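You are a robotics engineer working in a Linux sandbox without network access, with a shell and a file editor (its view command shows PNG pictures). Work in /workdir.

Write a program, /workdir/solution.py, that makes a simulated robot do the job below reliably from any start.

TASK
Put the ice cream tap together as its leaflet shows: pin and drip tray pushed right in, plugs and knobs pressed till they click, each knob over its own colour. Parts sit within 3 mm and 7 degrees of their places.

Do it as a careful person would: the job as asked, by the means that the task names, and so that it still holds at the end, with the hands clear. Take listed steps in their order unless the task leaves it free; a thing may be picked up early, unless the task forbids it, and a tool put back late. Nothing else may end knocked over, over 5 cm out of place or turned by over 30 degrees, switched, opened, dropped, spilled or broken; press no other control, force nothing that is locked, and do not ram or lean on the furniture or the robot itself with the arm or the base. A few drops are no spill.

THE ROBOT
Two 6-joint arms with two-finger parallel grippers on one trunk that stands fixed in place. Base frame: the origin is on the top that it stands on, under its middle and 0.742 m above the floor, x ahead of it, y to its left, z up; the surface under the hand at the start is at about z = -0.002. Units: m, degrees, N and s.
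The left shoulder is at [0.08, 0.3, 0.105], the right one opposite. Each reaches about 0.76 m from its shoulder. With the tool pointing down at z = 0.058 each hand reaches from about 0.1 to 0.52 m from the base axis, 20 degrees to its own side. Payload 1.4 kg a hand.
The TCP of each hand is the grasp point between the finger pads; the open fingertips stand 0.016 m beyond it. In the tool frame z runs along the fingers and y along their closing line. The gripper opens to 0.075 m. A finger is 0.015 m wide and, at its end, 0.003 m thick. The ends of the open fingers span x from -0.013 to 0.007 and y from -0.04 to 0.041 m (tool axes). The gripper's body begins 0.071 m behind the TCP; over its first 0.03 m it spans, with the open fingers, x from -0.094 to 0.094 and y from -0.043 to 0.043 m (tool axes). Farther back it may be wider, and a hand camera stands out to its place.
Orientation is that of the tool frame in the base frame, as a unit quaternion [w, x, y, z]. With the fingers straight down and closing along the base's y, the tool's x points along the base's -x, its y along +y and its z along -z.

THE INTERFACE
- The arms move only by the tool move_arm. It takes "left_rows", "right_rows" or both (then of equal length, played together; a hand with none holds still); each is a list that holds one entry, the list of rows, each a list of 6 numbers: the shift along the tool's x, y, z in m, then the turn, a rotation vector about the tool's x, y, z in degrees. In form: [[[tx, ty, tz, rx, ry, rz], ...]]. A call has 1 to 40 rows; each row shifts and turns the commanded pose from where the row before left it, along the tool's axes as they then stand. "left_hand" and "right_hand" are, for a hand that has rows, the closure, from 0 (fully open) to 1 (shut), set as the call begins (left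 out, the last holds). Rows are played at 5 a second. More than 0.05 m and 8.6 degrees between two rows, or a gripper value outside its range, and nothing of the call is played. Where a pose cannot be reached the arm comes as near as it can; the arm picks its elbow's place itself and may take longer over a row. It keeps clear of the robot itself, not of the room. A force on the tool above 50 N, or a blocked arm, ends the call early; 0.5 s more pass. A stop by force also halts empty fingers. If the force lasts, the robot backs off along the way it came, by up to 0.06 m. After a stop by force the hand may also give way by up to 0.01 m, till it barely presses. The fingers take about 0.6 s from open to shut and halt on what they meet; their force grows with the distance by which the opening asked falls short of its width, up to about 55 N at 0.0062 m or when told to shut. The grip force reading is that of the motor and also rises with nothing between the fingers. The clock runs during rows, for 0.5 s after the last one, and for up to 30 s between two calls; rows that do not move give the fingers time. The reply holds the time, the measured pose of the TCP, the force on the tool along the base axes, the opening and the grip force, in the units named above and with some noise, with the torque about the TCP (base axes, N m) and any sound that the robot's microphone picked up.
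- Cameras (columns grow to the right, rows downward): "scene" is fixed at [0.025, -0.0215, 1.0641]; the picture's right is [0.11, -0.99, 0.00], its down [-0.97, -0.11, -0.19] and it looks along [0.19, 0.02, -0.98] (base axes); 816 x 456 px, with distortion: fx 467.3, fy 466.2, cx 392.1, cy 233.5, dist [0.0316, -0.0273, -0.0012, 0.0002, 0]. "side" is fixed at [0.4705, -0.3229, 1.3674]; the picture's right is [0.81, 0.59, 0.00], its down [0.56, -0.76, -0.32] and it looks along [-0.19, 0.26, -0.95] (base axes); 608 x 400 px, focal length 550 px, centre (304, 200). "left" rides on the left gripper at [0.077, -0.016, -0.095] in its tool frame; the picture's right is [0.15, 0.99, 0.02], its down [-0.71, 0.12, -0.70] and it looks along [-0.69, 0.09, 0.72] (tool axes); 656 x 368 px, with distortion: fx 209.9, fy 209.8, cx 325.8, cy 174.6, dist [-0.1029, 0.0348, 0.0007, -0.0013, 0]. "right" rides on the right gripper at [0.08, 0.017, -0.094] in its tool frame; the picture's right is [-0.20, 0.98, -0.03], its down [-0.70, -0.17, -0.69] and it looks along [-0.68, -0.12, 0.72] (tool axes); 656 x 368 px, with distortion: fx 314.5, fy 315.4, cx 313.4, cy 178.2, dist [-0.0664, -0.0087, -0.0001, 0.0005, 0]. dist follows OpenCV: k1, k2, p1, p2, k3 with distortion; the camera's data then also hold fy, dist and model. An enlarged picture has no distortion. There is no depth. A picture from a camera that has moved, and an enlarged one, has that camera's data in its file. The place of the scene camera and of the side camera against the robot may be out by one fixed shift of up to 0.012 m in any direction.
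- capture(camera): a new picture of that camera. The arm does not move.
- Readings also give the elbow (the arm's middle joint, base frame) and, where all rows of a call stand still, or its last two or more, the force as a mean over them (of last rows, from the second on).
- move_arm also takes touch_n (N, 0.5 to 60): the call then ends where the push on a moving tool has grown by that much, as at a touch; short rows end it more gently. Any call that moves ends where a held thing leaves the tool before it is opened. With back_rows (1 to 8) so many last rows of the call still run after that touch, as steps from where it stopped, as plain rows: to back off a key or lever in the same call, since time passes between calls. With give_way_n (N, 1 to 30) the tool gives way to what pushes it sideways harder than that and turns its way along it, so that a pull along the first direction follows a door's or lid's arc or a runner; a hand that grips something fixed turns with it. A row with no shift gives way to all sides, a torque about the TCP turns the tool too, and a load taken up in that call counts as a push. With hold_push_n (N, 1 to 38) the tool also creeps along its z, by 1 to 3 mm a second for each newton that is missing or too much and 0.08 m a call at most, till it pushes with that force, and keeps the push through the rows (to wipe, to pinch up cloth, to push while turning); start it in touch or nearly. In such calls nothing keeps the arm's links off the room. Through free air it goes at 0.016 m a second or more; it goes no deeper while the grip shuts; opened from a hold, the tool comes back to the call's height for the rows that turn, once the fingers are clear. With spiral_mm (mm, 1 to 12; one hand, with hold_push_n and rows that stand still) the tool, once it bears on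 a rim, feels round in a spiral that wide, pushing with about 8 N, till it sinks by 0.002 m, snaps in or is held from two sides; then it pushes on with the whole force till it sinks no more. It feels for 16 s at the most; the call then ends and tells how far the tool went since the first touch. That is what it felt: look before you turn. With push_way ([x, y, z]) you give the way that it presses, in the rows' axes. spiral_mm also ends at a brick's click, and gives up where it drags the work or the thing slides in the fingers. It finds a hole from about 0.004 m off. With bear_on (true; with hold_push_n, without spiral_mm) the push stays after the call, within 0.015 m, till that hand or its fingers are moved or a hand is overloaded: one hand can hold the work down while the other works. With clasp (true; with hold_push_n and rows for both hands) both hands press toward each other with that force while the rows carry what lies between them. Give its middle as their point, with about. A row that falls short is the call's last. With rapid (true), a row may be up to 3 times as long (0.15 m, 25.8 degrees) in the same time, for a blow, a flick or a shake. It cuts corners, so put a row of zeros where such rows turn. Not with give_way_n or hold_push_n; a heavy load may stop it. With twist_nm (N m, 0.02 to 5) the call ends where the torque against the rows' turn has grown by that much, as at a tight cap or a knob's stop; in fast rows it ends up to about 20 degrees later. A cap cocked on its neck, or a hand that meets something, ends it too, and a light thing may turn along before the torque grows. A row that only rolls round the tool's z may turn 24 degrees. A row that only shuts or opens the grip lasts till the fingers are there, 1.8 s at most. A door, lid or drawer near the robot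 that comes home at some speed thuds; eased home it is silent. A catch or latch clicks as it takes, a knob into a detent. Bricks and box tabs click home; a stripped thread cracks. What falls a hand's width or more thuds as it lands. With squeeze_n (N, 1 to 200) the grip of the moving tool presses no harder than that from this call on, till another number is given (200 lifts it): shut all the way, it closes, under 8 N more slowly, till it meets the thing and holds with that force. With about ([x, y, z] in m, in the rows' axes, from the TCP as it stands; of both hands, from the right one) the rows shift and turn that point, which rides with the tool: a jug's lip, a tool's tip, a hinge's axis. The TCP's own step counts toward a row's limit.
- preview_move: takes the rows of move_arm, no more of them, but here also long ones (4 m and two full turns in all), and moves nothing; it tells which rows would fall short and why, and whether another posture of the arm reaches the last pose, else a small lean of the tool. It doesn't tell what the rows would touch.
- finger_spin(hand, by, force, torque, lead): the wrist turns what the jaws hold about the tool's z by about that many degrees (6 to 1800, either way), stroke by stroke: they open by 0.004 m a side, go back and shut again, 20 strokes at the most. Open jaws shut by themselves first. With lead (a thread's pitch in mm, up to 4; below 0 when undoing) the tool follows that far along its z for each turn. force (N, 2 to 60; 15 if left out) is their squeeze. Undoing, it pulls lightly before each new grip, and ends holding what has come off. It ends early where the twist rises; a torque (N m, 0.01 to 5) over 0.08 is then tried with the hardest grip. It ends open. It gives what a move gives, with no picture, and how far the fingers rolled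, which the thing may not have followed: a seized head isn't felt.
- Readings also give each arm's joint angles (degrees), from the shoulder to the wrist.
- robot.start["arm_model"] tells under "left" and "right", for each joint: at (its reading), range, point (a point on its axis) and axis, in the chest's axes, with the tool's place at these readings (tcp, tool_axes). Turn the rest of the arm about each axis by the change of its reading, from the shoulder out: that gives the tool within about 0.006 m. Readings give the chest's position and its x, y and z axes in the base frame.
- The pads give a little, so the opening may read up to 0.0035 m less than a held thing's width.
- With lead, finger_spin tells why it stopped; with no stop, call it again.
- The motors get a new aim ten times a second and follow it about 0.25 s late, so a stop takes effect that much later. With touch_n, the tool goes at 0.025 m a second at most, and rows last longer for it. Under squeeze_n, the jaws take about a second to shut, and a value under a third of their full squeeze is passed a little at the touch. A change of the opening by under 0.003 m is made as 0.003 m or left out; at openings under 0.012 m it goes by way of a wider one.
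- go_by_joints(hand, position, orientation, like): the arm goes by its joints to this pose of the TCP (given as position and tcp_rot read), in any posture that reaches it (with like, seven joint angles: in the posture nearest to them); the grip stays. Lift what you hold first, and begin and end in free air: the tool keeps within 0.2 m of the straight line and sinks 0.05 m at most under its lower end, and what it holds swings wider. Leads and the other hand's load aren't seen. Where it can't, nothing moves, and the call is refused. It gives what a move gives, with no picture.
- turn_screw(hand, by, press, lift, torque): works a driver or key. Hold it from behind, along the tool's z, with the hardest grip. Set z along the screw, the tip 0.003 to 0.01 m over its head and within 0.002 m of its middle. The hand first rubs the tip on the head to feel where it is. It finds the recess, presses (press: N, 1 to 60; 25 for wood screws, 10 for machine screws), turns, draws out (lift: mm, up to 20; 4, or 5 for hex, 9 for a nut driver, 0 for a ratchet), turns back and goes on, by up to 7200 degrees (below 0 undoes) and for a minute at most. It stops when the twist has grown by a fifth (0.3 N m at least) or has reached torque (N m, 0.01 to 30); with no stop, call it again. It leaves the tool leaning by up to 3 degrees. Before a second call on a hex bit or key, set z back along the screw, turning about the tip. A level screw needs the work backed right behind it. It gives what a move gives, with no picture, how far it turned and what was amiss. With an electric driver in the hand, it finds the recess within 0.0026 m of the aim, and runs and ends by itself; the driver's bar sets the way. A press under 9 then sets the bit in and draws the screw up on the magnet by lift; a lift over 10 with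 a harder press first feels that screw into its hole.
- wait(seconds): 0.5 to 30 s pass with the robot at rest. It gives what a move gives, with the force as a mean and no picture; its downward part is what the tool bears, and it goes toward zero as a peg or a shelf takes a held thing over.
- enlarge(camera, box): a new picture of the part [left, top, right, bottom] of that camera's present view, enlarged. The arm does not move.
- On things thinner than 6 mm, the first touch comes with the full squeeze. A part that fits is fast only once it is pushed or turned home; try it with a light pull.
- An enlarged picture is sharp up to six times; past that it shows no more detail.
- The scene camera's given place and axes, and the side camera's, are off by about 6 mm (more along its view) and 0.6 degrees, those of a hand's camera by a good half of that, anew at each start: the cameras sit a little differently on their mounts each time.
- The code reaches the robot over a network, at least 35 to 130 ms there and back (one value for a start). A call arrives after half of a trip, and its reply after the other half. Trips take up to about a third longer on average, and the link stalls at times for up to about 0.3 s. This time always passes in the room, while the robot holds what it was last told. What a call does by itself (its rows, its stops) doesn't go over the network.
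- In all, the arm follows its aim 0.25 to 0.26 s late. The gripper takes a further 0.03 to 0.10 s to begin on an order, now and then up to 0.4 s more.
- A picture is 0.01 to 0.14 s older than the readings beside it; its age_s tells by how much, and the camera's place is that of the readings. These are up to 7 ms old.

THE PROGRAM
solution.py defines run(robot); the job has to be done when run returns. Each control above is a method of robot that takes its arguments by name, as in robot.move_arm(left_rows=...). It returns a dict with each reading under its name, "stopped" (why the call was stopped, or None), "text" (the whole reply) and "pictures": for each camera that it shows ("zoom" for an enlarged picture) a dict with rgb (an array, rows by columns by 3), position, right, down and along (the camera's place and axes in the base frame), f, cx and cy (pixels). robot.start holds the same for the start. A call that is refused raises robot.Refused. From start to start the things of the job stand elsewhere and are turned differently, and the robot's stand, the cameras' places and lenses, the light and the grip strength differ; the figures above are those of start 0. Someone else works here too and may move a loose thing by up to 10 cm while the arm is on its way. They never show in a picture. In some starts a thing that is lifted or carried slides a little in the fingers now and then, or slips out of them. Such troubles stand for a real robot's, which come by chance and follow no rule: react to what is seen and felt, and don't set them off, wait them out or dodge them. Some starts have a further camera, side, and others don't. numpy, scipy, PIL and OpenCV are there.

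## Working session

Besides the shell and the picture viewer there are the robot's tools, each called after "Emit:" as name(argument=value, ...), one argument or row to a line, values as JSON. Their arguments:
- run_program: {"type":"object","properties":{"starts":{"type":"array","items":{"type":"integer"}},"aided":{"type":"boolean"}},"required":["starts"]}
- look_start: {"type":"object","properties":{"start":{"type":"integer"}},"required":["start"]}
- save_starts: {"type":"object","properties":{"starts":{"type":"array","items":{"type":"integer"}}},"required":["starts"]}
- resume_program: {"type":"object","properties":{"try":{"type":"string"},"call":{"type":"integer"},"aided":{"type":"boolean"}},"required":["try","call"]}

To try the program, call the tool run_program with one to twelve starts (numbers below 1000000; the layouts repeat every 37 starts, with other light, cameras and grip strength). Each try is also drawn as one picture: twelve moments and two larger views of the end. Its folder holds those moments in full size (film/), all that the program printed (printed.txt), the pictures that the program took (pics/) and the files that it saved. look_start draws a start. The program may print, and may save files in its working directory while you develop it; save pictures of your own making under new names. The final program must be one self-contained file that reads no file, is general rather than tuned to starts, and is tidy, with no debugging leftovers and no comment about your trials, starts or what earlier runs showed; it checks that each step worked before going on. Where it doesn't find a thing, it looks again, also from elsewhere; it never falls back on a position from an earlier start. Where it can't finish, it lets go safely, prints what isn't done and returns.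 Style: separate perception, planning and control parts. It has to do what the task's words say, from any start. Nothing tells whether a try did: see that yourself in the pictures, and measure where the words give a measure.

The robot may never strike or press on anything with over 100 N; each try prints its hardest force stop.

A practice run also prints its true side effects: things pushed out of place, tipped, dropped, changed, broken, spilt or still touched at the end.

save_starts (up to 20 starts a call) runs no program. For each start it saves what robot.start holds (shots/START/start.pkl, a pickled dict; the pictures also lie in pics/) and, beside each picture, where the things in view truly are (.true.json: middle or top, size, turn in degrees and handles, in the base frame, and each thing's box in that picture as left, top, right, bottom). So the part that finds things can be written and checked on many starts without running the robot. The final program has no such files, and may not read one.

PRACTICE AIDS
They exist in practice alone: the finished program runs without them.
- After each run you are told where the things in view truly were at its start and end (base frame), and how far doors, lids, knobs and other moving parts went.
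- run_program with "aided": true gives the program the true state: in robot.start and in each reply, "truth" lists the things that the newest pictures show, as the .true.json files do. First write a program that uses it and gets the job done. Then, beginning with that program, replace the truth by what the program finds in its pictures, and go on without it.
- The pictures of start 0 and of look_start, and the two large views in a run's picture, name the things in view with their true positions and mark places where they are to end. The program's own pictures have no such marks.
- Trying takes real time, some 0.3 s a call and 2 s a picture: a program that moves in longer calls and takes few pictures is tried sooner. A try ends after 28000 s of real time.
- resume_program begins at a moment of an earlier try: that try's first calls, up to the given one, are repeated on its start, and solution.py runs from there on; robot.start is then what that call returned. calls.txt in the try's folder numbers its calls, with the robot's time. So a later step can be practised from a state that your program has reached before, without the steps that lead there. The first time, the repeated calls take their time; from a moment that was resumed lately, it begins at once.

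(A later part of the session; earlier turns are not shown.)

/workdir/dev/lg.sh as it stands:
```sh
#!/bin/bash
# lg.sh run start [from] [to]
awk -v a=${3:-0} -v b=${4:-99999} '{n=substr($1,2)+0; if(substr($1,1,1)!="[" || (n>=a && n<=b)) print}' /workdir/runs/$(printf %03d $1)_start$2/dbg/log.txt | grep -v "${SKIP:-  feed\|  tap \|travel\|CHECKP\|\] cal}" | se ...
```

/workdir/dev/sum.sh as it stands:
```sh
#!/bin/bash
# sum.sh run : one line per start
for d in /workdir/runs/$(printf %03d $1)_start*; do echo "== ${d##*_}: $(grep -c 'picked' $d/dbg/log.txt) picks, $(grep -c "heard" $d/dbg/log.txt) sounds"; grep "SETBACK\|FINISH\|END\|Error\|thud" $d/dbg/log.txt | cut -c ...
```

Emit:
run_program(
  starts=[78,82,83,84,85,86,87,88,89,90,91,92],
)

```text
start 78: the program ran to its end; ended at 1481 s after 999 calls; force stops 0; side effects: none; picture: runs/026_start78/film.png
truly, at the start (base frame, m): draw valve middle [0.508, -0.162, 0.034], turned -20.0 degrees; draw lever middle [0.252, -0.02, 0.023], turned -81.0 degrees; draw valve middle [0.226, 0.054, 0.034], turned 125.0 degrees; draw lever middle [0.495, -0.123, 0.023], turned 124.0 degrees; draw valve middle [0.379, 0.162, 0.034], turned 127.0 degrees; draw lever middle [0.496, 0.343, 0.023], turned 179.0 degrees; pivot pin middle [0.394, -0.166, -0.001], turned -175.0 degrees; drip tray middle [0.15, 0.034, 0.002], turned 103.0 degrees; lever knob middle [0.442, 0.266, 0.009], turned 108.0 degrees; lever knob middle [0.476, 0.151, 0.004], turned 75.0 degrees; lever knob middle [0.247, 0.144, 0.004], turned 22.0 degrees; bleed plug middle [0.201, 0.215, 0.002], turned 97.0 degrees; bleed plug middle [0.296, 0.294, 0.002], turned 48.0 degrees; sump filter middle [0.371, 0.336, 0.02],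 turned 86.0 degrees; thumb nut middle [0.293, -0.359, 0.098], turned -74.0 degrees; pump roller middle [0.333, -0.411, 0.052], turned 106.0 degrees
truly, at the end (base frame, m): draw valve middle [0.378, 0.081, 0.094], turned 85.0 degrees; draw lever middle [0.368, -0.028, 0.134], turned -82.0 degrees; draw valve middle [0.393, -0.024, 0.094], turned 68.0 degrees; draw lever middle [0.36, 0.025, 0.134], turned -82.0 degrees; draw valve middle [0.385, 0.028, 0.094], turned -138.0 degrees; draw lever middle [0.352, 0.078, 0.134], turned -82.0 degrees; pivot pin middle [0.355, 0.01, 0.112], turned -82.0 degrees; drip tray middle [0.344, 0.024, 0.01], turned 98.0 degrees; lever knob middle [0.345, 0.077, 0.174], turned 48.0 degrees; lever knob middle [0.353, 0.024, 0.174], turned 99.0 degrees; lever knob middle [0.361, -0.028, 0.174], turned 114.0 degrees; bleed plug middle [0.431, -0.019, 0.101], turned 68.0 degrees; bleed plug middle [0.416, 0.087, 0.101], turned 81.0 degrees; thumb nut middle [0.293, -0.359, 0.098], turned -74.0 degrees; thumb nut middle [0.328, -0.476, 0.098], turned -74.0 degrees; pump cover middle [0.311, -0.418, 0.071], turned -74.0 degrees
The tap is put together.

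start 82: the program ran to its end; ended at 1776 s after 1086 calls; force stops 0; side effects: none; picture: runs/026_start82/film.png
truly, at the start (base frame, m): draw valve middle [0.234, 0.172, 0.036], turned -51.0 degrees; draw lever middle [0.386, -0.11, 0.025], turned -153.0 degrees; draw valve middle [0.165, -0.172, 0.036], turned -37.0 degrees; draw lever middle [0.39, 0.19, 0.025], turned -123.0 degrees; draw valve middle [0.156, 0.209, 0.036], turned 0.0 degrees; draw lever middle [0.328, -0.262, 0.025], turned 149.0 degrees; pivot pin middle [0.353, -0.157, 0.0], turned 176.0 degrees; drip tray middle [0.165, 0.03, 0.003], turned -73.0 degrees; lever knob middle [0.263, 0.216, 0.006], turned 84.0 degrees; lever knob middle [0.33, 0.246, 0.006], turned -118.0 degrees; lever knob middle [0.178, 0.256, 0.006], turned 1.0 degrees; bleed plug middle [0.294, 0.316, 0.004], turned 20.0 degrees; bleed plug middle [0.498, 0.351, 0.004], turned 0.0 degrees; thumb nut middle [0.224, -0.373, 0.098], turned -75.0 degrees; sump filter middle [0.382, 0.393, 0.022], turned 86.0 degrees; pump roller middle [0.213, -0.315, 0.005], turned 62.0 degrees
truly, at the end (base frame, m): draw valve middle [0.354, 0.031, 0.097], turned -50.0 degrees; draw lever middle [0.337, -0.027, 0.137], turned -82.0 degrees; draw valve middle [0.362, -0.023, 0.097], turned -41.0 degrees; draw lever middle [0.322, 0.08, 0.137], turned -81.0 degrees; draw valve middle [0.346, 0.084, 0.097], turned -4.0 degrees; draw lever middle [0.329, 0.026, 0.137], turned -82.0 degrees; pivot pin middle [0.324, 0.011, 0.115], turned -82.0 degrees; drip tray middle [0.314, 0.023, 0.011], turned -82.0 degrees; lever knob middle [0.314, 0.079, 0.178], turned 159.0 degrees; lever knob middle [0.322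, 0.025, 0.178], turned 170.0 degrees; lever knob middle [0.33, -0.028, 0.178], turned 176.0 degrees; bleed plug middle [0.385, 0.09, 0.103], turned 95.0 degrees; bleed plug middle [0.401, -0.017, 0.103], turned -82.0 degrees; thumb nut middle [0.224, -0.373, 0.098], turned -75.0 degrees; pump cover middle [0.239, -0.432, 0.071], turned -75.0 degrees; thumb nut middle [0.255, -0.49, 0.098], turned -75.0 degrees
Setback: the plug cannot be seated as it is held
The tap is put together.

start 83: the program ran to its end; ended at 1493 s after 1002 calls; force stops 0; side effects: none; picture: runs/026_start83/film.png
truly, at the start (base frame, m): draw valve middle [0.193, 0.127, 0.039], turned -1.0 degrees; draw lever middle [0.26, -0.187, 0.028], turned 61.0 degrees; draw valve middle [0.477, 0.285, 0.039], turned -156.0 degrees; draw lever middle [0.516, -0.073, 0.028], turned -33.0 degrees; draw valve middle [0.295, 0.226, 0.039], turned 172.0 degrees; draw lever middle [0.259, 0.027, 0.028], turned 64.0 degrees; pivot pin middle [0.396, -0.213, 0.003], turned -178.0 degrees; drip tray middle [0.139, -0.038, 0.006], turned 71.0 degrees; lever knob middle [0.252, 0.191, 0.009], turned -40.0 degrees; lever knob middle [0.266, 0.102, 0.013], turned 125.0 degrees; lever knob middle [0.389, 0.202, 0.009], turned 47.0 degrees; bleed plug middle [0.231, 0.294, 0.007], turned 102.0 degrees; bleed plug middle [0.378, 0.154, 0.007], turned 165.0 degrees; thumb nut middle [0.317, -0.366, 0.097], turned -86.0 degrees; sump filter middle [0.4, 0.384, 0.026], turned 91.0 degrees; pump roller middle [0.344, -0.423, 0.053], turned 94.0 degrees
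truly, at the end (base frame, m): draw valve middle [0.404, -0.051, 0.102], turned -112.0 degrees; draw lever middle [0.374, 0.059, 0.143], turned -87.0 degrees; draw valve middle [0.402, 0.005, 0.102], turned -137.0 degrees; draw lever middle [0.376, 0.003, 0.143], turned -88.0 degrees; draw valve middle [0.399, 0.06, 0.102], turned -175.0 degrees; draw lever middle [0.379, -0.052, 0.143], turned -88.0 degrees; pivot pin middle [0.37, -0.011, 0.12], turned -88.0 degrees; drip tray middle [0.36, 0.003, 0.014], turned 92.0 degrees; lever knob middle [0.367, 0.058, 0.184], turned 167.0 degrees; lever knob middle [0.369, 0.002, 0.184], turned 136.0 degrees; lever knob middle [0.371, -0.052, 0.184], turned 168.0 degrees; bleed plug middle [0.44, 0.061, 0.108], turned 90.0 degrees; bleed plug middle [0.444, -0.049, 0.108], turned -48.0 degrees; thumb nut middle [0.317, -0.366, 0.097], turned -86.0 degrees; thumb nut middle [0.326, -0.483, 0.097], turned -86.0 degrees; pump cover middle [0.321, -0.425, 0.071], turned -86.0 degrees
The tap is put together.

start 84: the program ran to its end; ended at 1542 s after 1023 calls; force stops 0; side effects: none; picture: runs/026_start84/film.png
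truly, at the start (base frame, m): draw valve middle [0.351, 0.116, 0.035], turned -70.0 degrees; draw lever middle [0.479, 0.104, 0.024], turned -74.0 degrees; draw valve middle [0.151, -0.128, 0.035], turned 50.0 degrees; draw lever middle [0.485, -0.118, 0.024], turned 79.0 degrees; draw valve middle [0.619, 0.206, 0.035], turned 1.0 degrees; draw lever middle [0.196, -0.183, 0.024], turned 85.0 degrees; pivot pin middle [0.326, -0.288, -0.003], turned -169.0 degrees; drip tray middle [0.233, -0.064, 0.001], turned -93.0 degrees; lever knob middle [0.162, 0.005, 0.003], turned -166.0 degrees; lever knob middle [0.481, 0.031, 0.003], turned -50.0 degrees; lever knob middle [0.482, 0.172, 0.003], turned 86.0 degrees; bleed plug middle [0.27, 0.115, 0.001], turned 172.0 degrees; bleed plug middle [0.392, 0.175, 0.001], turned 153.0 degrees; sump filter middle [0.441, 0.26, 0.017], turned 121.0 degrees; rinse jet middle [0.413, 0.33, 0.0], turned 51.0 degrees; spindle nut middle [0.349, 0.307, 0.0], turned 101.0 degrees
truly, at the end (base frame, m): draw valve middle [0.378, -0.143, 0.1], turned -120.0 degrees; draw lever middle [0.362, -0.026, 0.143], turned -95.0 degrees; draw valve middle [0.384, -0.086, 0.1], turned 17.0 degrees; draw lever middle [0.357, -0.084, 0.143], turned -95.0 degrees; draw valve middle [0.389, -0.029, 0.1], turned -5.0 degrees; draw lever middle [0.351, -0.141, 0.143], turned -95.0 degrees; pivot pin middle [0.348, -0.098, 0.119], turned -95.0 degrees; drip tray middle [0.34, -0.082, 0.009], turned -95.0 degrees; lever knob middle [0.355, -0.026, 0.186], turned 145.0 degrees; lever knob middle [0.349, -0.083, 0.186], turned 157.0 degrees; lever knob middle [0.344, -0.141, 0.186], turned 161.0 degrees; bleed plug middle [0.43, -0.033, 0.107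], turned 81.0 degrees; bleed plug middle [0.42, -0.147, 0.107], turned -106.0 degrees; thumb nut middle [0.123, -0.44, 0.095], turned -50.0 degrees; thumb nut middle [0.202, -0.533, 0.095], turned -50.0 degrees; pump cover middle [0.162, -0.486, 0.068], turned -50.0 degrees
The tap is put together.

start 85: the program ran to its end; ended at 1470 s after 971 calls; force stops 0; side effects: none; picture: runs/026_start85/film.png
truly, at the start (base frame, m): draw valve middle [0.446, 0.146, 0.035], turned -4.0 degrees; draw lever middle [0.471, -0.184, 0.025], turned 84.0 degrees; draw valve middle [0.308, 0.084, 0.035], turned -51.0 degrees; draw lever middle [0.382, 0.203, 0.025], turned 104.0 degrees; draw valve middle [0.405, -0.187, 0.035], turned -138.0 degrees; draw lever middle [0.266, -0.264, 0.025], turned 132.0 degrees; pivot pin middle [0.418, -0.242, 0.001], turned -170.0 degrees; drip tray middle [0.175, -0.005, 0.004], turned -49.0 degrees; lever knob middle [0.342, 0.15, 0.006], turned -64.0 degrees; lever knob middle [0.401, 0.13, 0.006], turned -93.0 degrees; lever knob middle [0.288, 0.155, 0.006], turned 125.0 degrees; bleed plug middle [0.21, 0.255, 0.004], turned 159.0 degrees; bleed plug middle [0.426, 0.268, 0.004], turned -36.0 degrees; spindle nut middle [0.334, 0.319, 0.004], turned 145.0 degrees; sump filter middle [0.411, 0.384, 0.024], turned 133.0 degrees; pump roller middle [0.292, -0.305, 0.005], turned 51.0 degrees
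truly, at the end (base frame, m): draw valve middle [0.387, 0.026, 0.095], turned 50.0 degrees; draw lever middle [0.374, -0.03, 0.134], turned -77.0 degrees; draw valve middle [0.41, -0.076, 0.095], turned -143.0 degrees; draw lever middle [0.363, 0.021, 0.134], turned -78.0 degrees; draw valve middle [0.398, -0.025, 0.095], turned -154.0 degrees; draw lever middle [0.386, -0.082, 0.134], turned -77.0 degrees; pivot pin middle [0.371, -0.046, 0.112], turned -77.0 degrees; drip tray middle [0.359, -0.034, 0.011], turned -77.0 degrees; lever knob middle [0.356, 0.02, 0.173], turned 132.0 degrees; lever knob middle [0.367, -0.032, 0.173], turned 91.0 degrees; lever knob middle [0.379, -0.084, 0.173], turned -167.0 degrees; bleed plug middle [0.447, -0.068, 0.101], turned 71.0 degrees; bleed plug middle [0.424, 0.035, 0.101], turned 75.0 degrees; thumb nut middle [0.279, -0.446, 0.094], turned -17.0 degrees; pump cover middle [0.334, -0.464, 0.068], turned -17.0 degrees; roller retainer middle [0.336, -0.458, 0.069], turned -18.0 degrees
The tap is put together.

start 86: the program ran to its end; ended at 1645 s after 1041 calls; force stops 0; side effects: none; picture: runs/026_start86/film.png
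truly, at the start (base frame, m): draw valve middle [0.307, 0.234, 0.038], turned -111.0 degrees; draw lever middle [0.366, -0.393, 0.027], turned -48.0 degrees; draw valve middle [0.501, -0.194, 0.038], turned 45.0 degrees; draw lever middle [0.319, 0.09, 0.027], turned 28.0 degrees; draw valve middle [0.514, -0.1, 0.038], turned 21.0 degrees; draw lever middle [0.438, -0.209, 0.027], turned 118.0 degrees; pivot pin middle [0.422, -0.276, 0.001], turned -171.0 degrees; drip tray middle [0.194, -0.043, 0.004], turned 87.0 degrees; lever knob middle [0.426, 0.089, 0.007], turned 159.0 degrees; lever knob middle [0.196, 0.105, 0.007], turned 48.0 degrees; lever knob middle [0.38, 0.172, 0.007], turned -112.0 degrees; bleed plug middle [0.289, 0.177, 0.004], turned 49.0 degrees; bleed plug middle [0.48, 0.248, 0.004], turned 175.0 degrees; sump filter middle [0.405, 0.292, 0.024], turned 141.0 degrees; rinse jet middle [0.426, 0.369, 0.002], turned 132.0 degrees; rinse jet middle [0.342, 0.358, 0.002], turned 62.0 degrees
truly, at the end (base frame, m): draw valve middle [0.403, -0.006, 0.101], turned -134.0 degrees; draw lever middle [0.384, -0.12, 0.143], turned -86.0 degrees; draw valve middle [0.411, -0.118, 0.101], turned 27.0 degrees; draw lever middle [0.377, -0.008, 0.143], turned -85.0 degrees; draw valve middle [0.407, -0.063, 0.101], turned -18.0 degrees; draw lever middle [0.38, -0.064, 0.143], turned -86.0 degrees; pivot pin middle [0.374, -0.079, 0.12], turned -86.0 degrees; drip tray middle [0.364, -0.066, 0.012], turned 94.0 degrees; lever knob middle [0.37, -0.009, 0.184], turned -164.0 degrees; lever knob middle [0.373, -0.064, 0.184], turned 109.0 degrees; lever knob middle [0.377, -0.12, 0.184], turned 170.0 degrees; bleed plug middle [0.443, -0.004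, 0.108], turned 69.0 degrees; bleed plug middle [0.451, -0.115, 0.108], turned -77.0 degrees; thumb nut middle [0.349, -0.472, 0.094], turned -87.0 degrees; pump cover middle [0.352, -0.53, 0.068], turned -87.0 degrees; roller retainer middle [0.358, -0.53, 0.069], turned -87.0 degrees
Setback: the drip tray has slipped out of the fingers
The tap is put together.

start 87: the program ran to its end; ended at 1811 s after 1165 calls; force stops 0; side effects: none; picture: runs/026_start87/film.png
truly, at the start (base frame, m): draw valve middle [0.113, -0.023, 0.037], turned 126.0 degrees; draw lever middle [0.101, -0.15, 0.026], turned 137.0 degrees; draw valve middle [0.17, 0.061, 0.037], turned -103.0 degrees; draw lever middle [0.465, 0.069, 0.026], turned 65.0 degrees; draw valve middle [0.231, -0.219, 0.037], turned -70.0 degrees; draw lever middle [0.539, 0.118, 0.026], turned 36.0 degrees; pivot pin middle [0.313, -0.302, 0.001], turned 173.0 degrees; drip tray middle [0.224, -0.061, 0.004], turned -96.0 degrees; lever knob middle [0.483, 0.108, 0.007], turned 178.0 degrees; lever knob middle [0.251, 0.116, 0.007], turned 121.0 degrees; lever knob middle [0.371, 0.107, 0.007], turned 90.0 degrees; bleed plug middle [0.292, 0.195, 0.005], turned -89.0 degrees; bleed plug middle [0.37, 0.21, 0.005], turned -136.0 degrees; spindle nut middle [0.356, 0.3, 0.005], turned 92.0 degrees; rinse jet middle [0.398, 0.335, 0.004], turned 103.0 degrees; rinse jet middle [0.444, 0.276, 0.004], turned 126.0 degrees
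truly, at the end (base frame, m): draw valve middle [0.379, -0.045, 0.098], turned -19.0 degrees; draw lever middle [0.354, -0.042, 0.138], turned -98.0 degrees; draw valve middle [0.365, -0.152, 0.098], turned -171.0 degrees; draw lever middle [0.347, -0.095, 0.138], turned -97.0 degrees; draw valve middle [0.372, -0.099, 0.098], turned -66.0 degrees; draw lever middle [0.34, -0.149, 0.138], turned -97.0 degrees; pivot pin middle [0.338, -0.109, 0.116], turned -97.0 degrees; drip tray middle [0.331, -0.095, 0.012], turned -97.0 degrees; lever knob middle [0.346, -0.041, 0.179], turned 139.0 degrees; lever knob middle [0.34, -0.094, 0.179], turned -172.0 degrees; lever knob middle [0.333, -0.148, 0.179], turned 99.0 degrees; bleed plug middle [0.418, -0.05, 0.104], turned 66.0 degrees; bleed plug middle [0.404, -0.157, 0.104], turned -116.0 degrees; thumb nut middle [0.217, -0.44, 0.096], turned -122.0 degrees; pump cover middle [0.186, -0.49, 0.07], turned -122.0 degrees; roller retainer middle [0.191, -0.493, 0.071], turned -122.0 degrees
Setback: the right arm did not get where it was sent
Setback: the left arm was stopped: stopped in row 10 (left hand): the held thing left the tool; the commanded pose is now the measured one
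The tap is put together.

start 88: the program ran to its end; ended at 1869 s after 1133 calls; force stops 1, the hardest at 50 N; side effects: none; picture: runs/026_start88/film.png
truly, at the start (base frame, m): draw valve middle [0.25, 0.021, 0.038], turned 72.0 degrees; draw lever middle [0.133, 0.155, 0.027], turned -65.0 degrees; draw valve middle [0.294, -0.418, 0.038], turned 11.0 degrees; draw lever middle [0.426, 0.024, 0.027], turned -169.0 degrees; draw valve middle [0.384, -0.309, 0.038], turned 41.0 degrees; draw lever middle [0.378, 0.018, 0.027], turned 17.0 degrees; pivot pin middle [0.425, -0.361, 0.002], turned -166.0 degrees; drip tray middle [0.211, -0.13, 0.006], turned -80.0 degrees; lever knob middle [0.383, 0.102, 0.008], turned -135.0 degrees; lever knob middle [0.141, -0.027, 0.008], turned -32.0 degrees; lever knob middle [0.453, 0.11, 0.008], turned 180.0 degrees; bleed plug middle [0.295, 0.027, 0.006], turned -92.0 degrees; bleed plug middle [0.247, 0.119, 0.006], turned 126.0 degrees; rinse jet middle [0.333, 0.283, 0.005], turned 111.0 degrees; rinse jet middle [0.312, 0.246, 0.005], turned 55.0 degrees; rinse arm middle [0.311, 0.338, 0.007], turned -170.0 degrees
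truly, at the end (base frame, m): draw valve middle [0.414, -0.136, 0.097], turned 12.0 degrees; draw lever middle [0.382, -0.087, 0.137], turned -82.0 degrees; draw valve middle [0.407, -0.084, 0.097], turned 119.0 degrees; draw lever middle [0.39, -0.139, 0.137], turned -81.0 degrees; draw valve middle [0.423, -0.188, 0.097], turned 30.0 degrees; draw lever middle [0.398, -0.192, 0.137], turned -81.0 degrees; pivot pin middle [0.385, -0.155, 0.115], turned -81.0 degrees; drip tray middle [0.374, -0.141, 0.014], turned -81.0 degrees; lever knob middle [0.375, -0.088, 0.177], turned 128.0 degrees; lever knob middle [0.383, -0.14, 0.177], turned 159.0 degrees; lever knob middle [0.391, -0.193, 0.177], turned -96.0 degrees; bleed plug middle [0.445, -0.078, 0.104], turned 64.0 degrees; bleed plug middle [0.461, -0.182, 0.104], turned 53.0 degrees; thumb nut middle [0.314, -0.556, 0.101], turned -80.0 degrees; pump roller middle [0.286, -0.466, 0.008], turned 124.0 degrees; glasswasher sump middle [0.304, 0.506, 0.064], turned -87.0 degrees
Setback: the plug cannot be seated as it is held
Setback: the plug cannot be seated as it is held
The tap is put together.

start 89: the program ran to its end; ended at 1592 s after 1042 calls; force stops 0; side effects: none; picture: runs/026_start89/film.png
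truly, at the start (base frame, m): draw valve middle [0.475, -0.106, 0.035], turned 122.0 degrees; draw lever middle [0.084, -0.171, 0.024], turned 158.0 degrees; draw valve middle [0.197, 0.14, 0.035], turned -40.0 degrees; draw lever middle [0.313, -0.305, 0.024], turned -49.0 degrees; draw valve middle [0.348, 0.123, 0.035], turned 172.0 degrees; draw lever middle [0.202, 0.307, 0.024], turned -79.0 degrees; pivot pin middle [0.349, -0.234, -0.002], turned -165.0 degrees; drip tray middle [0.212, -0.128, 0.002], turned 89.0 degrees; lever knob middle [0.442, 0.123, 0.004], turned -100.0 degrees; lever knob middle [0.37, 0.167, 0.004], turned -106.0 degrees; lever knob middle [0.195, 0.075, 0.004], turned -139.0 degrees; bleed plug middle [0.29, 0.27, 0.002], turned 146.0 degrees; bleed plug middle [0.377, 0.275, 0.002], turned 2.0 degrees; sump filter middle [0.476, 0.307, 0.022], turned 106.0 degrees; spindle nut middle [0.333, 0.33, 0.002], turned 132.0 degrees; rinse jet middle [0.446, 0.391, 0.001], turned 78.0 degrees
truly, at the end (base frame, m): draw valve middle [0.374, -0.095, 0.099], turned 110.0 degrees; draw lever middle [0.348, -0.095, 0.141], turned -92.0 degrees; draw valve middle [0.376, -0.039, 0.099], turned -87.0 degrees; draw lever middle [0.35, -0.038, 0.141], turned -92.0 degrees; draw valve middle [0.378, 0.017, 0.099], turned -127.0 degrees; draw lever middle [0.352, 0.018, 0.141], turned -92.0 degrees; pivot pin middle [0.342, -0.052, 0.117], turned -92.0 degrees; drip tray middle [0.333, -0.036, 0.01], turned 88.0 degrees; lever knob middle [0.344, 0.018, 0.182], turned 108.0 degrees; lever knob middle [0.343, -0.038, 0.182], turned 148.0 degrees; lever knob middle [0.341, -0.094, 0.182], turned 149.0 degrees; bleed plug middle [0.415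, -0.097, 0.105], turned -140.0 degrees; bleed plug middle [0.419, 0.016, 0.105], turned 75.0 degrees; thumb nut middle [0.191, -0.416, 0.095], turned -100.0 degrees; pump cover middle [0.18, -0.475, 0.068], turned -100.0 degrees; roller retainer middle [0.186, -0.477, 0.069], turned -100.0 degrees
Setback: no free way for the left arm
The tap is put together.

start 90: the program ran to its end; ended at 1339 s after 880 calls; force stops 0; side effects: none; picture: runs/026_start90/film.png
truly, at the start (base frame, m): draw valve middle [0.266, -0.206, 0.034], turned -91.0 degrees; draw lever middle [0.16, 0.126, 0.023], turned 91.0 degrees; draw valve middle [0.229, 0.081, 0.034], turned 169.0 degrees; draw lever middle [0.382, 0.096, 0.023], turned 27.0 degrees; draw valve middle [0.28, 0.213, 0.034], turned 106.0 degrees; draw lever middle [0.159, -0.229, 0.023], turned 134.0 degrees; pivot pin middle [0.299, -0.25, 0.0], turned 169.0 degrees; drip tray middle [0.151, -0.099, 0.003], turned -114.0 degrees; lever knob middle [0.294, 0.161, 0.005], turned -104.0 degrees; lever knob middle [0.246, 0.152, 0.009], turned 94.0 degrees; lever knob middle [0.379, 0.161, 0.005], turned -179.0 degrees; bleed plug middle [0.355, 0.255, 0.003], turned -95.0 degrees; bleed plug middle [0.419, 0.258, 0.003], turned -21.0 degrees; spindle nut middle [0.353, 0.342, 0.003], turned 74.0 degrees; sump filter middle [0.476, 0.355, 0.022], turned 96.0 degrees; rinse jet middle [0.391, 0.415, 0.003], turned 40.0 degrees
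truly, at the end (base frame, m): draw valve middle [0.345, -0.096, 0.091], turned -97.0 degrees; draw lever middle [0.328, -0.042, 0.129], turned -98.0 degrees; draw valve middle [0.351, -0.045, 0.091], turned 99.0 degrees; draw lever middle [0.335, 0.009, 0.129], turned -98.0 degrees; draw valve middle [0.359, 0.006, 0.091], turned 157.0 degrees; draw lever middle [0.321, -0.092, 0.129], turned -98.0 degrees; pivot pin middle [0.319, -0.055, 0.108], turned -98.0 degrees; drip tray middle [0.313, -0.041, 0.01], turned -98.0 degrees; lever knob middle [0.328, 0.01, 0.168], turned 125.0 degrees; lever knob middle [0.321, -0.041, 0.168], turned 37.0 degrees; lever knob middle [0.314, -0.091, 0.168], turned -174.0 degrees; bleed plug middle [0.395, 0.001, 0.097], turned 69.0 degrees; bleed plug middle [0.381, -0.101, 0.097], turned 73.0 degrees; thumb nut middle [0.192, -0.393, 0.095], turned -89.0 degrees; pump cover middle [0.193, -0.452, 0.069], turned -89.0 degrees; thumb nut middle [0.193, -0.511, 0.095], turned -89.0 degrees
The tap is put together.

start 91: the program ran to its end; ended at 1502 s after 964 calls; force stops 0; side effects: none; picture: runs/026_start91/film.png
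truly, at the start (base frame, m): draw valve middle [0.177, 0.011, 0.031], turned -20.0 degrees; draw lever middle [0.461, 0.008, 0.02], turned -137.0 degrees; draw valve middle [0.487, -0.309, 0.031], turned 65.0 degrees; draw lever middle [0.207, -0.331, 0.02], turned 37.0 degrees; draw valve middle [0.246, -0.121, 0.031], turned 159.0 degrees; draw lever middle [0.396, 0.041, 0.02], turned 50.0 degrees; pivot pin middle [0.359, -0.317, -0.003], turned -160.0 degrees; drip tray middle [0.111, -0.121, 0.0], turned 120.0 degrees; lever knob middle [0.357, 0.105, 0.002], turned -161.0 degrees; lever knob middle [0.444, 0.093, 0.002], turned -164.0 degrees; lever knob middle [0.329, 0.05, 0.002], turned 152.0 degrees; bleed plug middle [0.216, 0.095, 0.0], turned -74.0 degrees; bleed plug middle [0.532, 0.16, 0.0], turned -18.0 degrees; sump filter middle [0.416, 0.269, 0.021], turned 42.0 degrees; ice cream tap middle [0.36, -0.12, 0.053], turned -84.0 degrees; rinse jet middle [0.328, 0.322, 0.0], turned 130.0 degrees
truly, at the end (base frame, m): draw valve middle [0.379, -0.169, 0.088], turned -65.0 degrees; draw lever middle [0.35, -0.122, 0.126], turned -85.0 degrees; draw valve middle [0.369, -0.068, 0.088], turned 146.0 degrees; draw lever middle [0.345, -0.07, 0.126], turned -84.0 degrees; draw valve middle [0.374, -0.119, 0.088], turned 168.0 degrees; draw lever middle [0.356, -0.172, 0.126], turned -84.0 degrees; pivot pin middle [0.345, -0.136, 0.105], turned -84.0 degrees; drip tray middle [0.335, -0.121, 0.007], turned -84.0 degrees; lever knob middle [0.339, -0.071, 0.164], turned 154.0 degrees; lever knob middle [0.343, -0.122, 0.164], turned -173.0 degrees; lever knob middle [0.349, -0.172, 0.164], turned -176.0 degrees; bleed plug middle [0.416, -0.166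, 0.094], turned 91.0 degrees; bleed plug middle [0.406, -0.065, 0.094], turned 69.0 degrees; thumb nut middle [0.257, -0.503, 0.096], turned -100.0 degrees; pump cover middle [0.246, -0.563, 0.069], turned -100.0 degrees; roller retainer middle [0.252, -0.564, 0.07], turned -100.0 degrees
The tap is put together.

start 92: the program ran to its end; ended at 1508 s after 1008 calls; force stops 0; side effects: none; picture: runs/026_start92/film.png
truly, at the start (base frame, m): draw valve middle [0.138, 0.071, 0.036], turned -16.0 degrees; draw lever middle [0.149, 0.218, 0.025], turned -128.0 degrees; draw valve middle [0.389, -0.164, 0.036], turned -106.0 degrees; draw lever middle [0.484, -0.044, 0.025], turned 118.0 degrees; draw valve middle [0.195, 0.079, 0.036], turned 145.0 degrees; draw lever middle [0.38, 0.151, 0.025], turned 109.0 degrees; pivot pin middle [0.381, -0.224, 0.0], turned -170.0 degrees; drip tray middle [0.227, -0.044, 0.003], turned -83.0 degrees; lever knob middle [0.461, 0.132, 0.006], turned -38.0 degrees; lever knob middle [0.302, 0.156, 0.006], turned -106.0 degrees; lever knob middle [0.233, 0.156, 0.006], turned -155.0 degrees; bleed plug middle [0.376, 0.189, 0.004], turned 19.0 degrees; bleed plug middle [0.464, 0.297, 0.004], turned 51.0 degrees; sump filter middle [0.434, 0.376, 0.023], turned 66.0 degrees; pump roller middle [0.301, -0.345, 0.005], turned 101.0 degrees; spindle nut middle [0.271, 0.286, 0.003], turned 119.0 degrees
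truly, at the end (base frame, m): draw valve middle [0.371, 0.037, 0.097], turned 16.0 degrees; draw lever middle [0.35, -0.019, 0.138], turned -85.0 degrees; draw valve middle [0.375, -0.017, 0.097], turned 174.0 degrees; draw lever middle [0.355, -0.074, 0.138], turned -85.0 degrees; draw valve middle [0.38, -0.071, 0.097], turned 85.0 degrees; draw lever middle [0.345, 0.035, 0.138], turned -85.0 degrees; pivot pin middle [0.344, -0.034, 0.116], turned -85.0 degrees; drip tray middle [0.334, -0.021, 0.011], turned -85.0 degrees; lever knob middle [0.338, 0.035, 0.179], turned 158.0 degrees; lever knob middle [0.343, -0.019, 0.179], turned 155.0 degrees; lever knob middle [0.347, -0.075, 0.179], turned 154.0 degrees; bleed plug middle [0.419, -0.068, 0.104], turned 89.0 degrees; bleed plug middle [0.41, 0.04, 0.104], turned 76.0 degrees; thumb nut middle [0.219, -0.395, 0.095], turned -50.0 degrees; thumb nut middle [0.295, -0.485, 0.095], turned -50.0 degrees; pump cover middle [0.257, -0.44, 0.069], turned -50.0 degrees
The tap is put together.
```

```bash
cd /workdir; dev/sum.sh 26; ls runs/026_start78 runs/026_start78/film
```

```text
== start78: 15 picks, 5 sounds
[999 1481s] FINISH []
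[999 1481s] END real 1904 cpu 203 pics 214
== start82: 16 picks, 5 sounds
[357 631s] SETBACK the plug cannot be seated as it is held
[1086 1776s] FINISH []
[1086 1776s] END real 2357 cpu 315 pics 239
== start83: 16 picks, 5 sounds
[1002 1493s] FINISH []
[1002 1493s] END real 1905 cpu 218 pics 209
== start84: 17 picks, 5 sounds
[1023 1542s] FINISH []
[1023 1542s] END real 1985 cpu 226 pics 208
== start85: 15 picks, 5 sounds
[971 1470s] FINISH []
[971 1470s] END real 1898 cpu 204 pics 202
== start86: 16 picks, 5 sounds
[897 1397s] SETBACK the drip tray has slipped out of the fingers
[1041 1645s] FINISH []
[1041 1645s] END real 2055 cpu 240 pics 229
== start87: 19 picks, 6 sounds
[577 870s] SETBACK the right arm did not get where it was sent
[947 1468s] !! move_arm {'stopped': 'stopped in row 10 (left hand): the held thing left the tool; the commanded pose is now the measured one', 'heard': 'thud', 'stopped i
[947 1468s] SETBACK the left arm was stopped: stopped in row 10 (left hand): the held thing left the tool; the commanded pose is now the measured one
[1165 1811s] FINISH []
[1165 1811s] END real 2224 cpu 308 pics 253
== start88: 16 picks, 5 sounds
[231 396s] SETBACK the plug cannot be seated as it is held
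[383 713s] SETBACK the plug cannot be seated as it is held
[1133 1869s] FINISH []
[1133 1869s] END real 2436 cpu 415 pics 263
== start89: 15 picks, 5 sounds
[419 652s] SETBACK no free way for the left arm
[1042 1592s] FINISH []
[1042 1592s] END real 2074 cpu 261 pics 229
== start90: 13 picks, 5 sounds
[880 1339s] FINISH []
[880 1339s] END real 1804 cpu 211 pics 193
== start91: 14 picks, 5 sounds
[964 1502s] FINISH []
[964 1502s] END real 1944 cpu 213 pics 192
== start92: 17 picks, 5 sounds
[1008 1508s] FINISH []
[1008 1508s] END real 1959 cpu 212 pics 214
runs/026_start78:
calls.txt
dbg
film
film.png
pics
printed.txt
solution.py

runs/026_start78/film:
00_0s.png
01_39s.png
02_87s.png
03_157s.png
04_243s.png
05_339s.png
06_524s.png
07_725s.png
08_893s.png
09_1045s.png
10_1287s.png
11_1481s.png
```

```bash
cd /workdir && python3 - <<'EOF'
from PIL import Image
im=Image.open('runs/026_start78/film.png'); print(im.size)
im=Image.open('runs/026_start78/film/11_1481s.png'); print(im.size)
EOF
SKIP="  feed\|  tap \|CHECKP\|\] cal\|!! move_arm {'head pan, tilt': \[[-0-9., ]*\]}" W=220 dev/lg.sh 26 87 565 582; sed -n 575,578p runs/026_start87/dbg/calls.txt | sed 's/.*right_position/right_position/' | cut -c1-900
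```

```text
(1280, 1000)
(640, 400)
[570 853s] picked lever miss 1.1 width 10.6
[573 855s] held 0.57 108 [-0.5 0.1 0.2 0.9 0.3 0.5] [65. 67. 67. -24. -20. -10. -16.]
[576 865s] travel left [5, 2, 2] [-66. 21. -15. 69. 44. -68.] lack [-0.2 -0.4 -0.5 0.4 0.2 -0.1]
[577 870s] SETBACK the right arm did not get where it was sent
[581 879s] travel left [3, 4, 2] [-63. -10. 41. 25. -31. 38.] lack [-0.2 0.3 -0.1 -0.4 -0. -0. ]
[582 879s] held 0.59 107 [-0.1 -0. 0.2 -0.2 -0.2 -0. ] [68. 67. 68. -16. -30. -33. -29.]
right_position: [0.2688, -0.3943, 0.2926] | right_tcp_rot: [0.34, 0.203, 0.915, -0.072] | right_force: [1.6, 0.2, 1.5] | right_torque: [-0.01, -0.03, -0.02] | right_width: 0.0238 | right_finger_force: 0.1 | right_joint angles: [-24.4, -24.7, 0.0, 89.5, 74.5, 90.0, 0.6] | right_elbow: [-0.0218, -0.263, 0.3449] | left joints allow a turn about the tool's z of: [190.0, -50.0] | chest position: [-0.0001, -0.0, 0.105] | chest axes: [[1.0, 0.0, 0.0], [0.0, 1.0, 0.0], [0.0, 0.0, 1.0]]
right_position: [0.2688, -0.3943, 0.2926] | right_tcp_rot: [0.34, 0.203, 0.915, -0.072] | right_force: [1.4, -0.5, 1.7] | right_torque: [-0.03, -0.04, 0.0] | right_width: 0.0238 | right_finger_force: 0.1 | right_joint angles: [-24.4, -24.7, 0.0, 89.5, 74.5, 90.0, 0.6] | right_elbow: [-0.0218, -0.263, 0.3449] | left joints allow a turn about the tool's z of: [190.0, -50.0] | chest position: [-0.0001, -0.0, 0.105] | chest axes: [[1.0, 0.0, 0.0], [0.0, 1.0, 0.0], [0.0, 0.0, 1.0]]
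right_position: [0.111, -0.1918, 0.2508] | right_tcp_rot: [0.317, -0.121, 0.896, 0.286] | right_force: [-0.6, 0.1, 1.0] | right_torque: [-0.03, 0.02, -0.05] | right_width: 0.0238 | right_finger_force: 0.0 | right_joint angles: [81.8, -58.3, 0.0, 112.4, 80.0, 114.2, 56.0] | right_elbow: [0.0309, -0.5033, 0.244] | right joints allow a turn about the tool's z of: [0.0, -20.0] | chest position: [-0.0001, -0.0, 0.105] | chest axes: [[1.0, 0.0, 0.0], [0.0, 1.0, 0.0], [0.0, 0.0, 1.0]]
right_position: [0.1111, -0.1919, 0.2508] | right_tcp_rot: [0.317, -0.121, 0.896, 0.286] | right_force: [0.0, 0.5, 2.4] | right_torque: [-0.01, -0.01, -0.05] | right_width: 0.0238 | right_finger_force: 0.2 | right_joint angles: [81.8, -58.3, 0.0, 112.4, 80.0, 114.2, 56.1] | right_elbow: [0.0309, -0.5033, 0.244] | left joints allow a turn about the tool's z of: [190.0, -50.0] | chest position: [-0.0001, -0.0, 0.105] | chest axes: [[1.0, 0.0, 0.0], [0.0, 1.0, 0.0], [0.0, 0.0, 1.0]]
```

View /workdir/runs/026_start78/film.png

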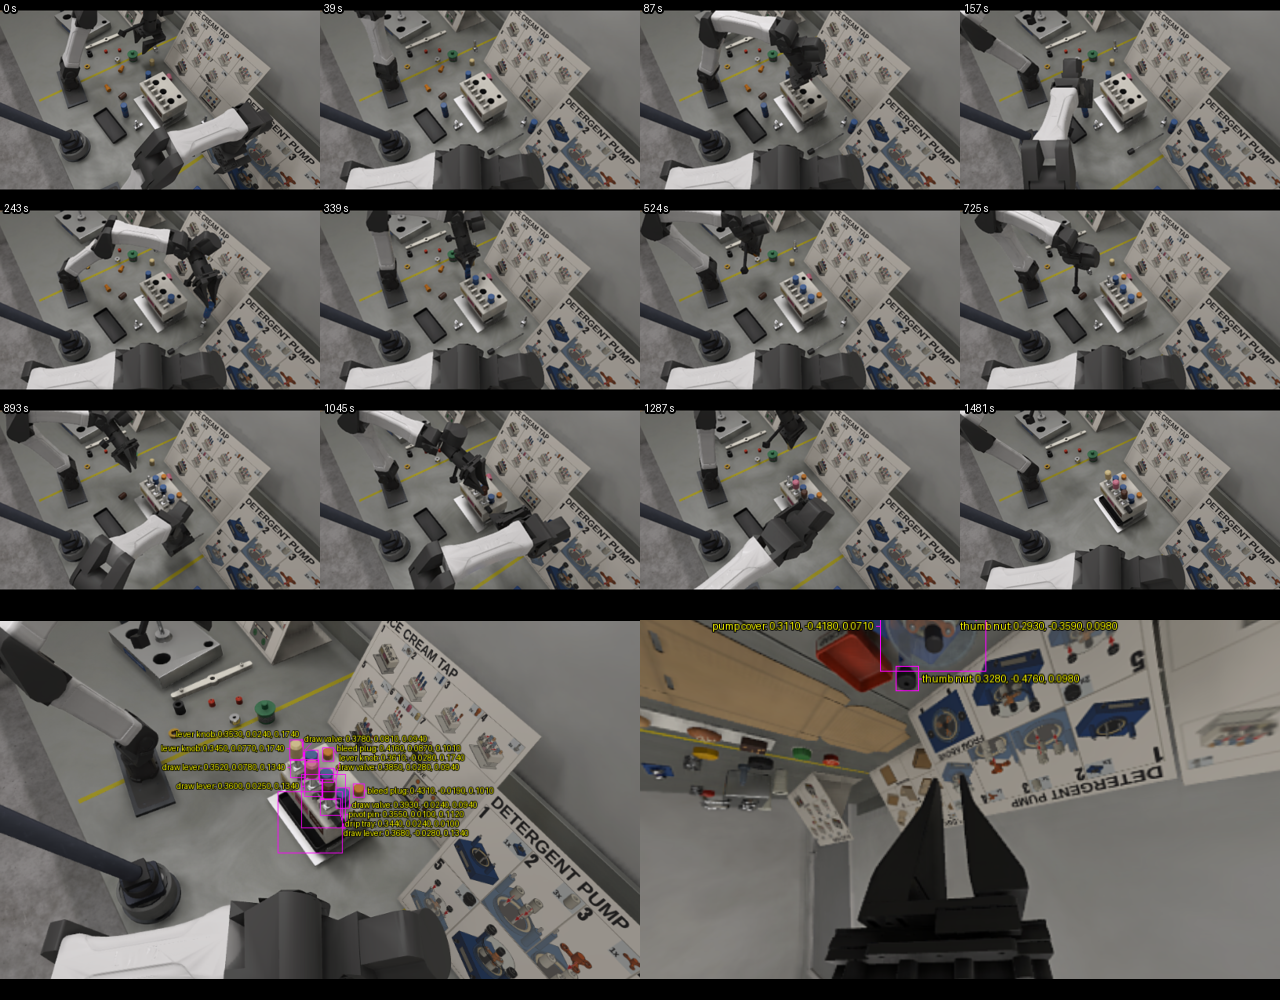

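```bash
cd /workdir && sed -n 577p runs/026_start87/dbg/calls.txt | sed 's/.*chest axes/chest axes/' | cut -c1-900; export SKIP="  feed\|  tap \|CHECKP\|\] cal\|settled\|press\|!! move_arm {'head pan, tilt': \[[-0-9., ]*\]}"; W=200 dev/lg.sh 26 88 205 232; echo; W=200 dev/lg.sh 26 88 355 384; echo;  W=200 dev/lg.sh 26 82 330 358; echo; W=200 dev/lg.sh 26 89 400 420
```

```text
chest axes: [[1.0, 0.0, 0.0], [0.0, 1.0, 0.0], [0.0, 0.0, 1.0]]
[209 366s] held 0.48 46 [-0. 0.2 -0.4 0.2 1.1 -0.1] [23. 28. 28. -3. -40. -74. -100.]
[209 366s] offset [-0.039 1.614 1.093]
[216 374s] seated 0.63 69 [-0.55 1.505 1.439]
[216 374s] transfer plug [40. -55. 92.3] left 4.0 lean 80 None
[218 383s] travel left [0, 4, 2] [-47. 12. 17. 61. -2. 7.] lack [-0.1 -0.2 0.3 -0.1 0.1 -0.4]
[219 383s] recognise plug 0.56 0.1 [0.236 0.118 0.005] (0.56, ([-0.4, -1.4, -1.7, 0.2, -0. , -0. ]))
[228 393s] picked plug miss 2.0 width 20.2
[231 396s] held 0.64 80 [2.2 -0.3 -1.2 -0.1 0.1 0.3] [20. 42. 42. -13. -12. -9. -1.]
[231 396s] SETBACK the plug cannot be seated as it is held

[356 681s] travel right [0, 1, 1] [17. 22. -21. 66. -2. 7.] lack [-0. -0.5 0.6 -0.7 -0.2 -0.2]
[357 686s] travel left [0, 1, 0] [-40. 12. -11. 46. -19. 46.] lack [-0.4 1.2 -1.2 -0.2 -0.1 0.5]
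[359 686s] seated 0.62 52 [1.526 2.48 3.38 ]
[365 693s] !! move_arm {'heard': 'snap'}
[371 697s] seated 0.62 52 [0.531 0.12 0.379]
[371 697s] transfer plug [40. 55. 92.3] left 4.6 lean -50 None
[373 703s] travel left [0, 4, 2] [-41. 2. 31. 31. -26. 43.] lack [-0.2 0.4 0.1 0.3 -0. -0.1]
[374 703s] recognise plug 0.68 0.1 [0.28 0.026 0.005] (0.68, ([-0.1, 2.6, -1.2, 0.7, -0. , -0.1]))
[380 710s] picked plug miss 0.5 width 20.0
[383 713s] held 0.59 50 [-1.1 -0.2 0.7 -0.3 6.6 -0.4] [16. 27. 11. -23. -15. -18. -31.]
[383 713s] SETBACK the plug cannot be seated as it is held

[330 577s] twin plug 38 -51
[330 577s] held 0.49 81 [1.8 0.1 -1.9 -0.5 -2.7 -0.4] [38. 39. 36. -34. -24. -36. -39.]
[330 577s] offset [38.602 2.512 2.828]
[335 583s] held 0.48 78 [0.6 0. 0.1 -0.1 -0.2 -0.1] [31. 26. 26. -27. -42. -48. -34.]
[335 583s] offset [26.351 1.936 0.095]
[338 586s] held 0.44 79 [-0.3 0. -0. -0.1 0.1 -0.1] [23. 16. 20. -36. -48. -40. -50.]
[338 586s] offset [25.605 0.624 0.101]
[353 624s] held 0.5 80 [3.5 -0.3 0.3 0.5 -37.4 0.8] [-29. -16. 33. -19. -22. -25. -22.]
[353 624s] offset [24.921 13.138 35.303]
[356 628s] held 0.54 87 [0.2 -0.2 -0. -0. -0. 0.1] [48. 46. 47. -14. -10. -20. -39.]
[356 628s] offset [28.098 13.574 35.5 ]
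[357 631s] SETBACK the plug cannot be seated as it is held

[410 635s] held 0.66 77 [-0. 0.3 -0. 0.1 0.3 0. ] [101. 115.]
[410 635s] offset [-1.032 3.207 0.255]
[417 642s] seated 0.68 89 [-0.316 0.322 0.257]
[417 642s] transfer lever [-33. 0. 114.6] left 2.7 lean 45 None
[418 649s] travel right [0, 1, 0] [-25. -25. 0. 75. -0. -0.] lack [-0.7 0.5 -1. 1.1 0.3 -0.8]
[419 652s] travel right [0, 1, 0] [-65. -25. 0. 75. -0. -0.] lack [-0.5 0.4 -0.5 0.4 0.2 -0.6]
[419 652s] SETBACK no free way for the left arm
```

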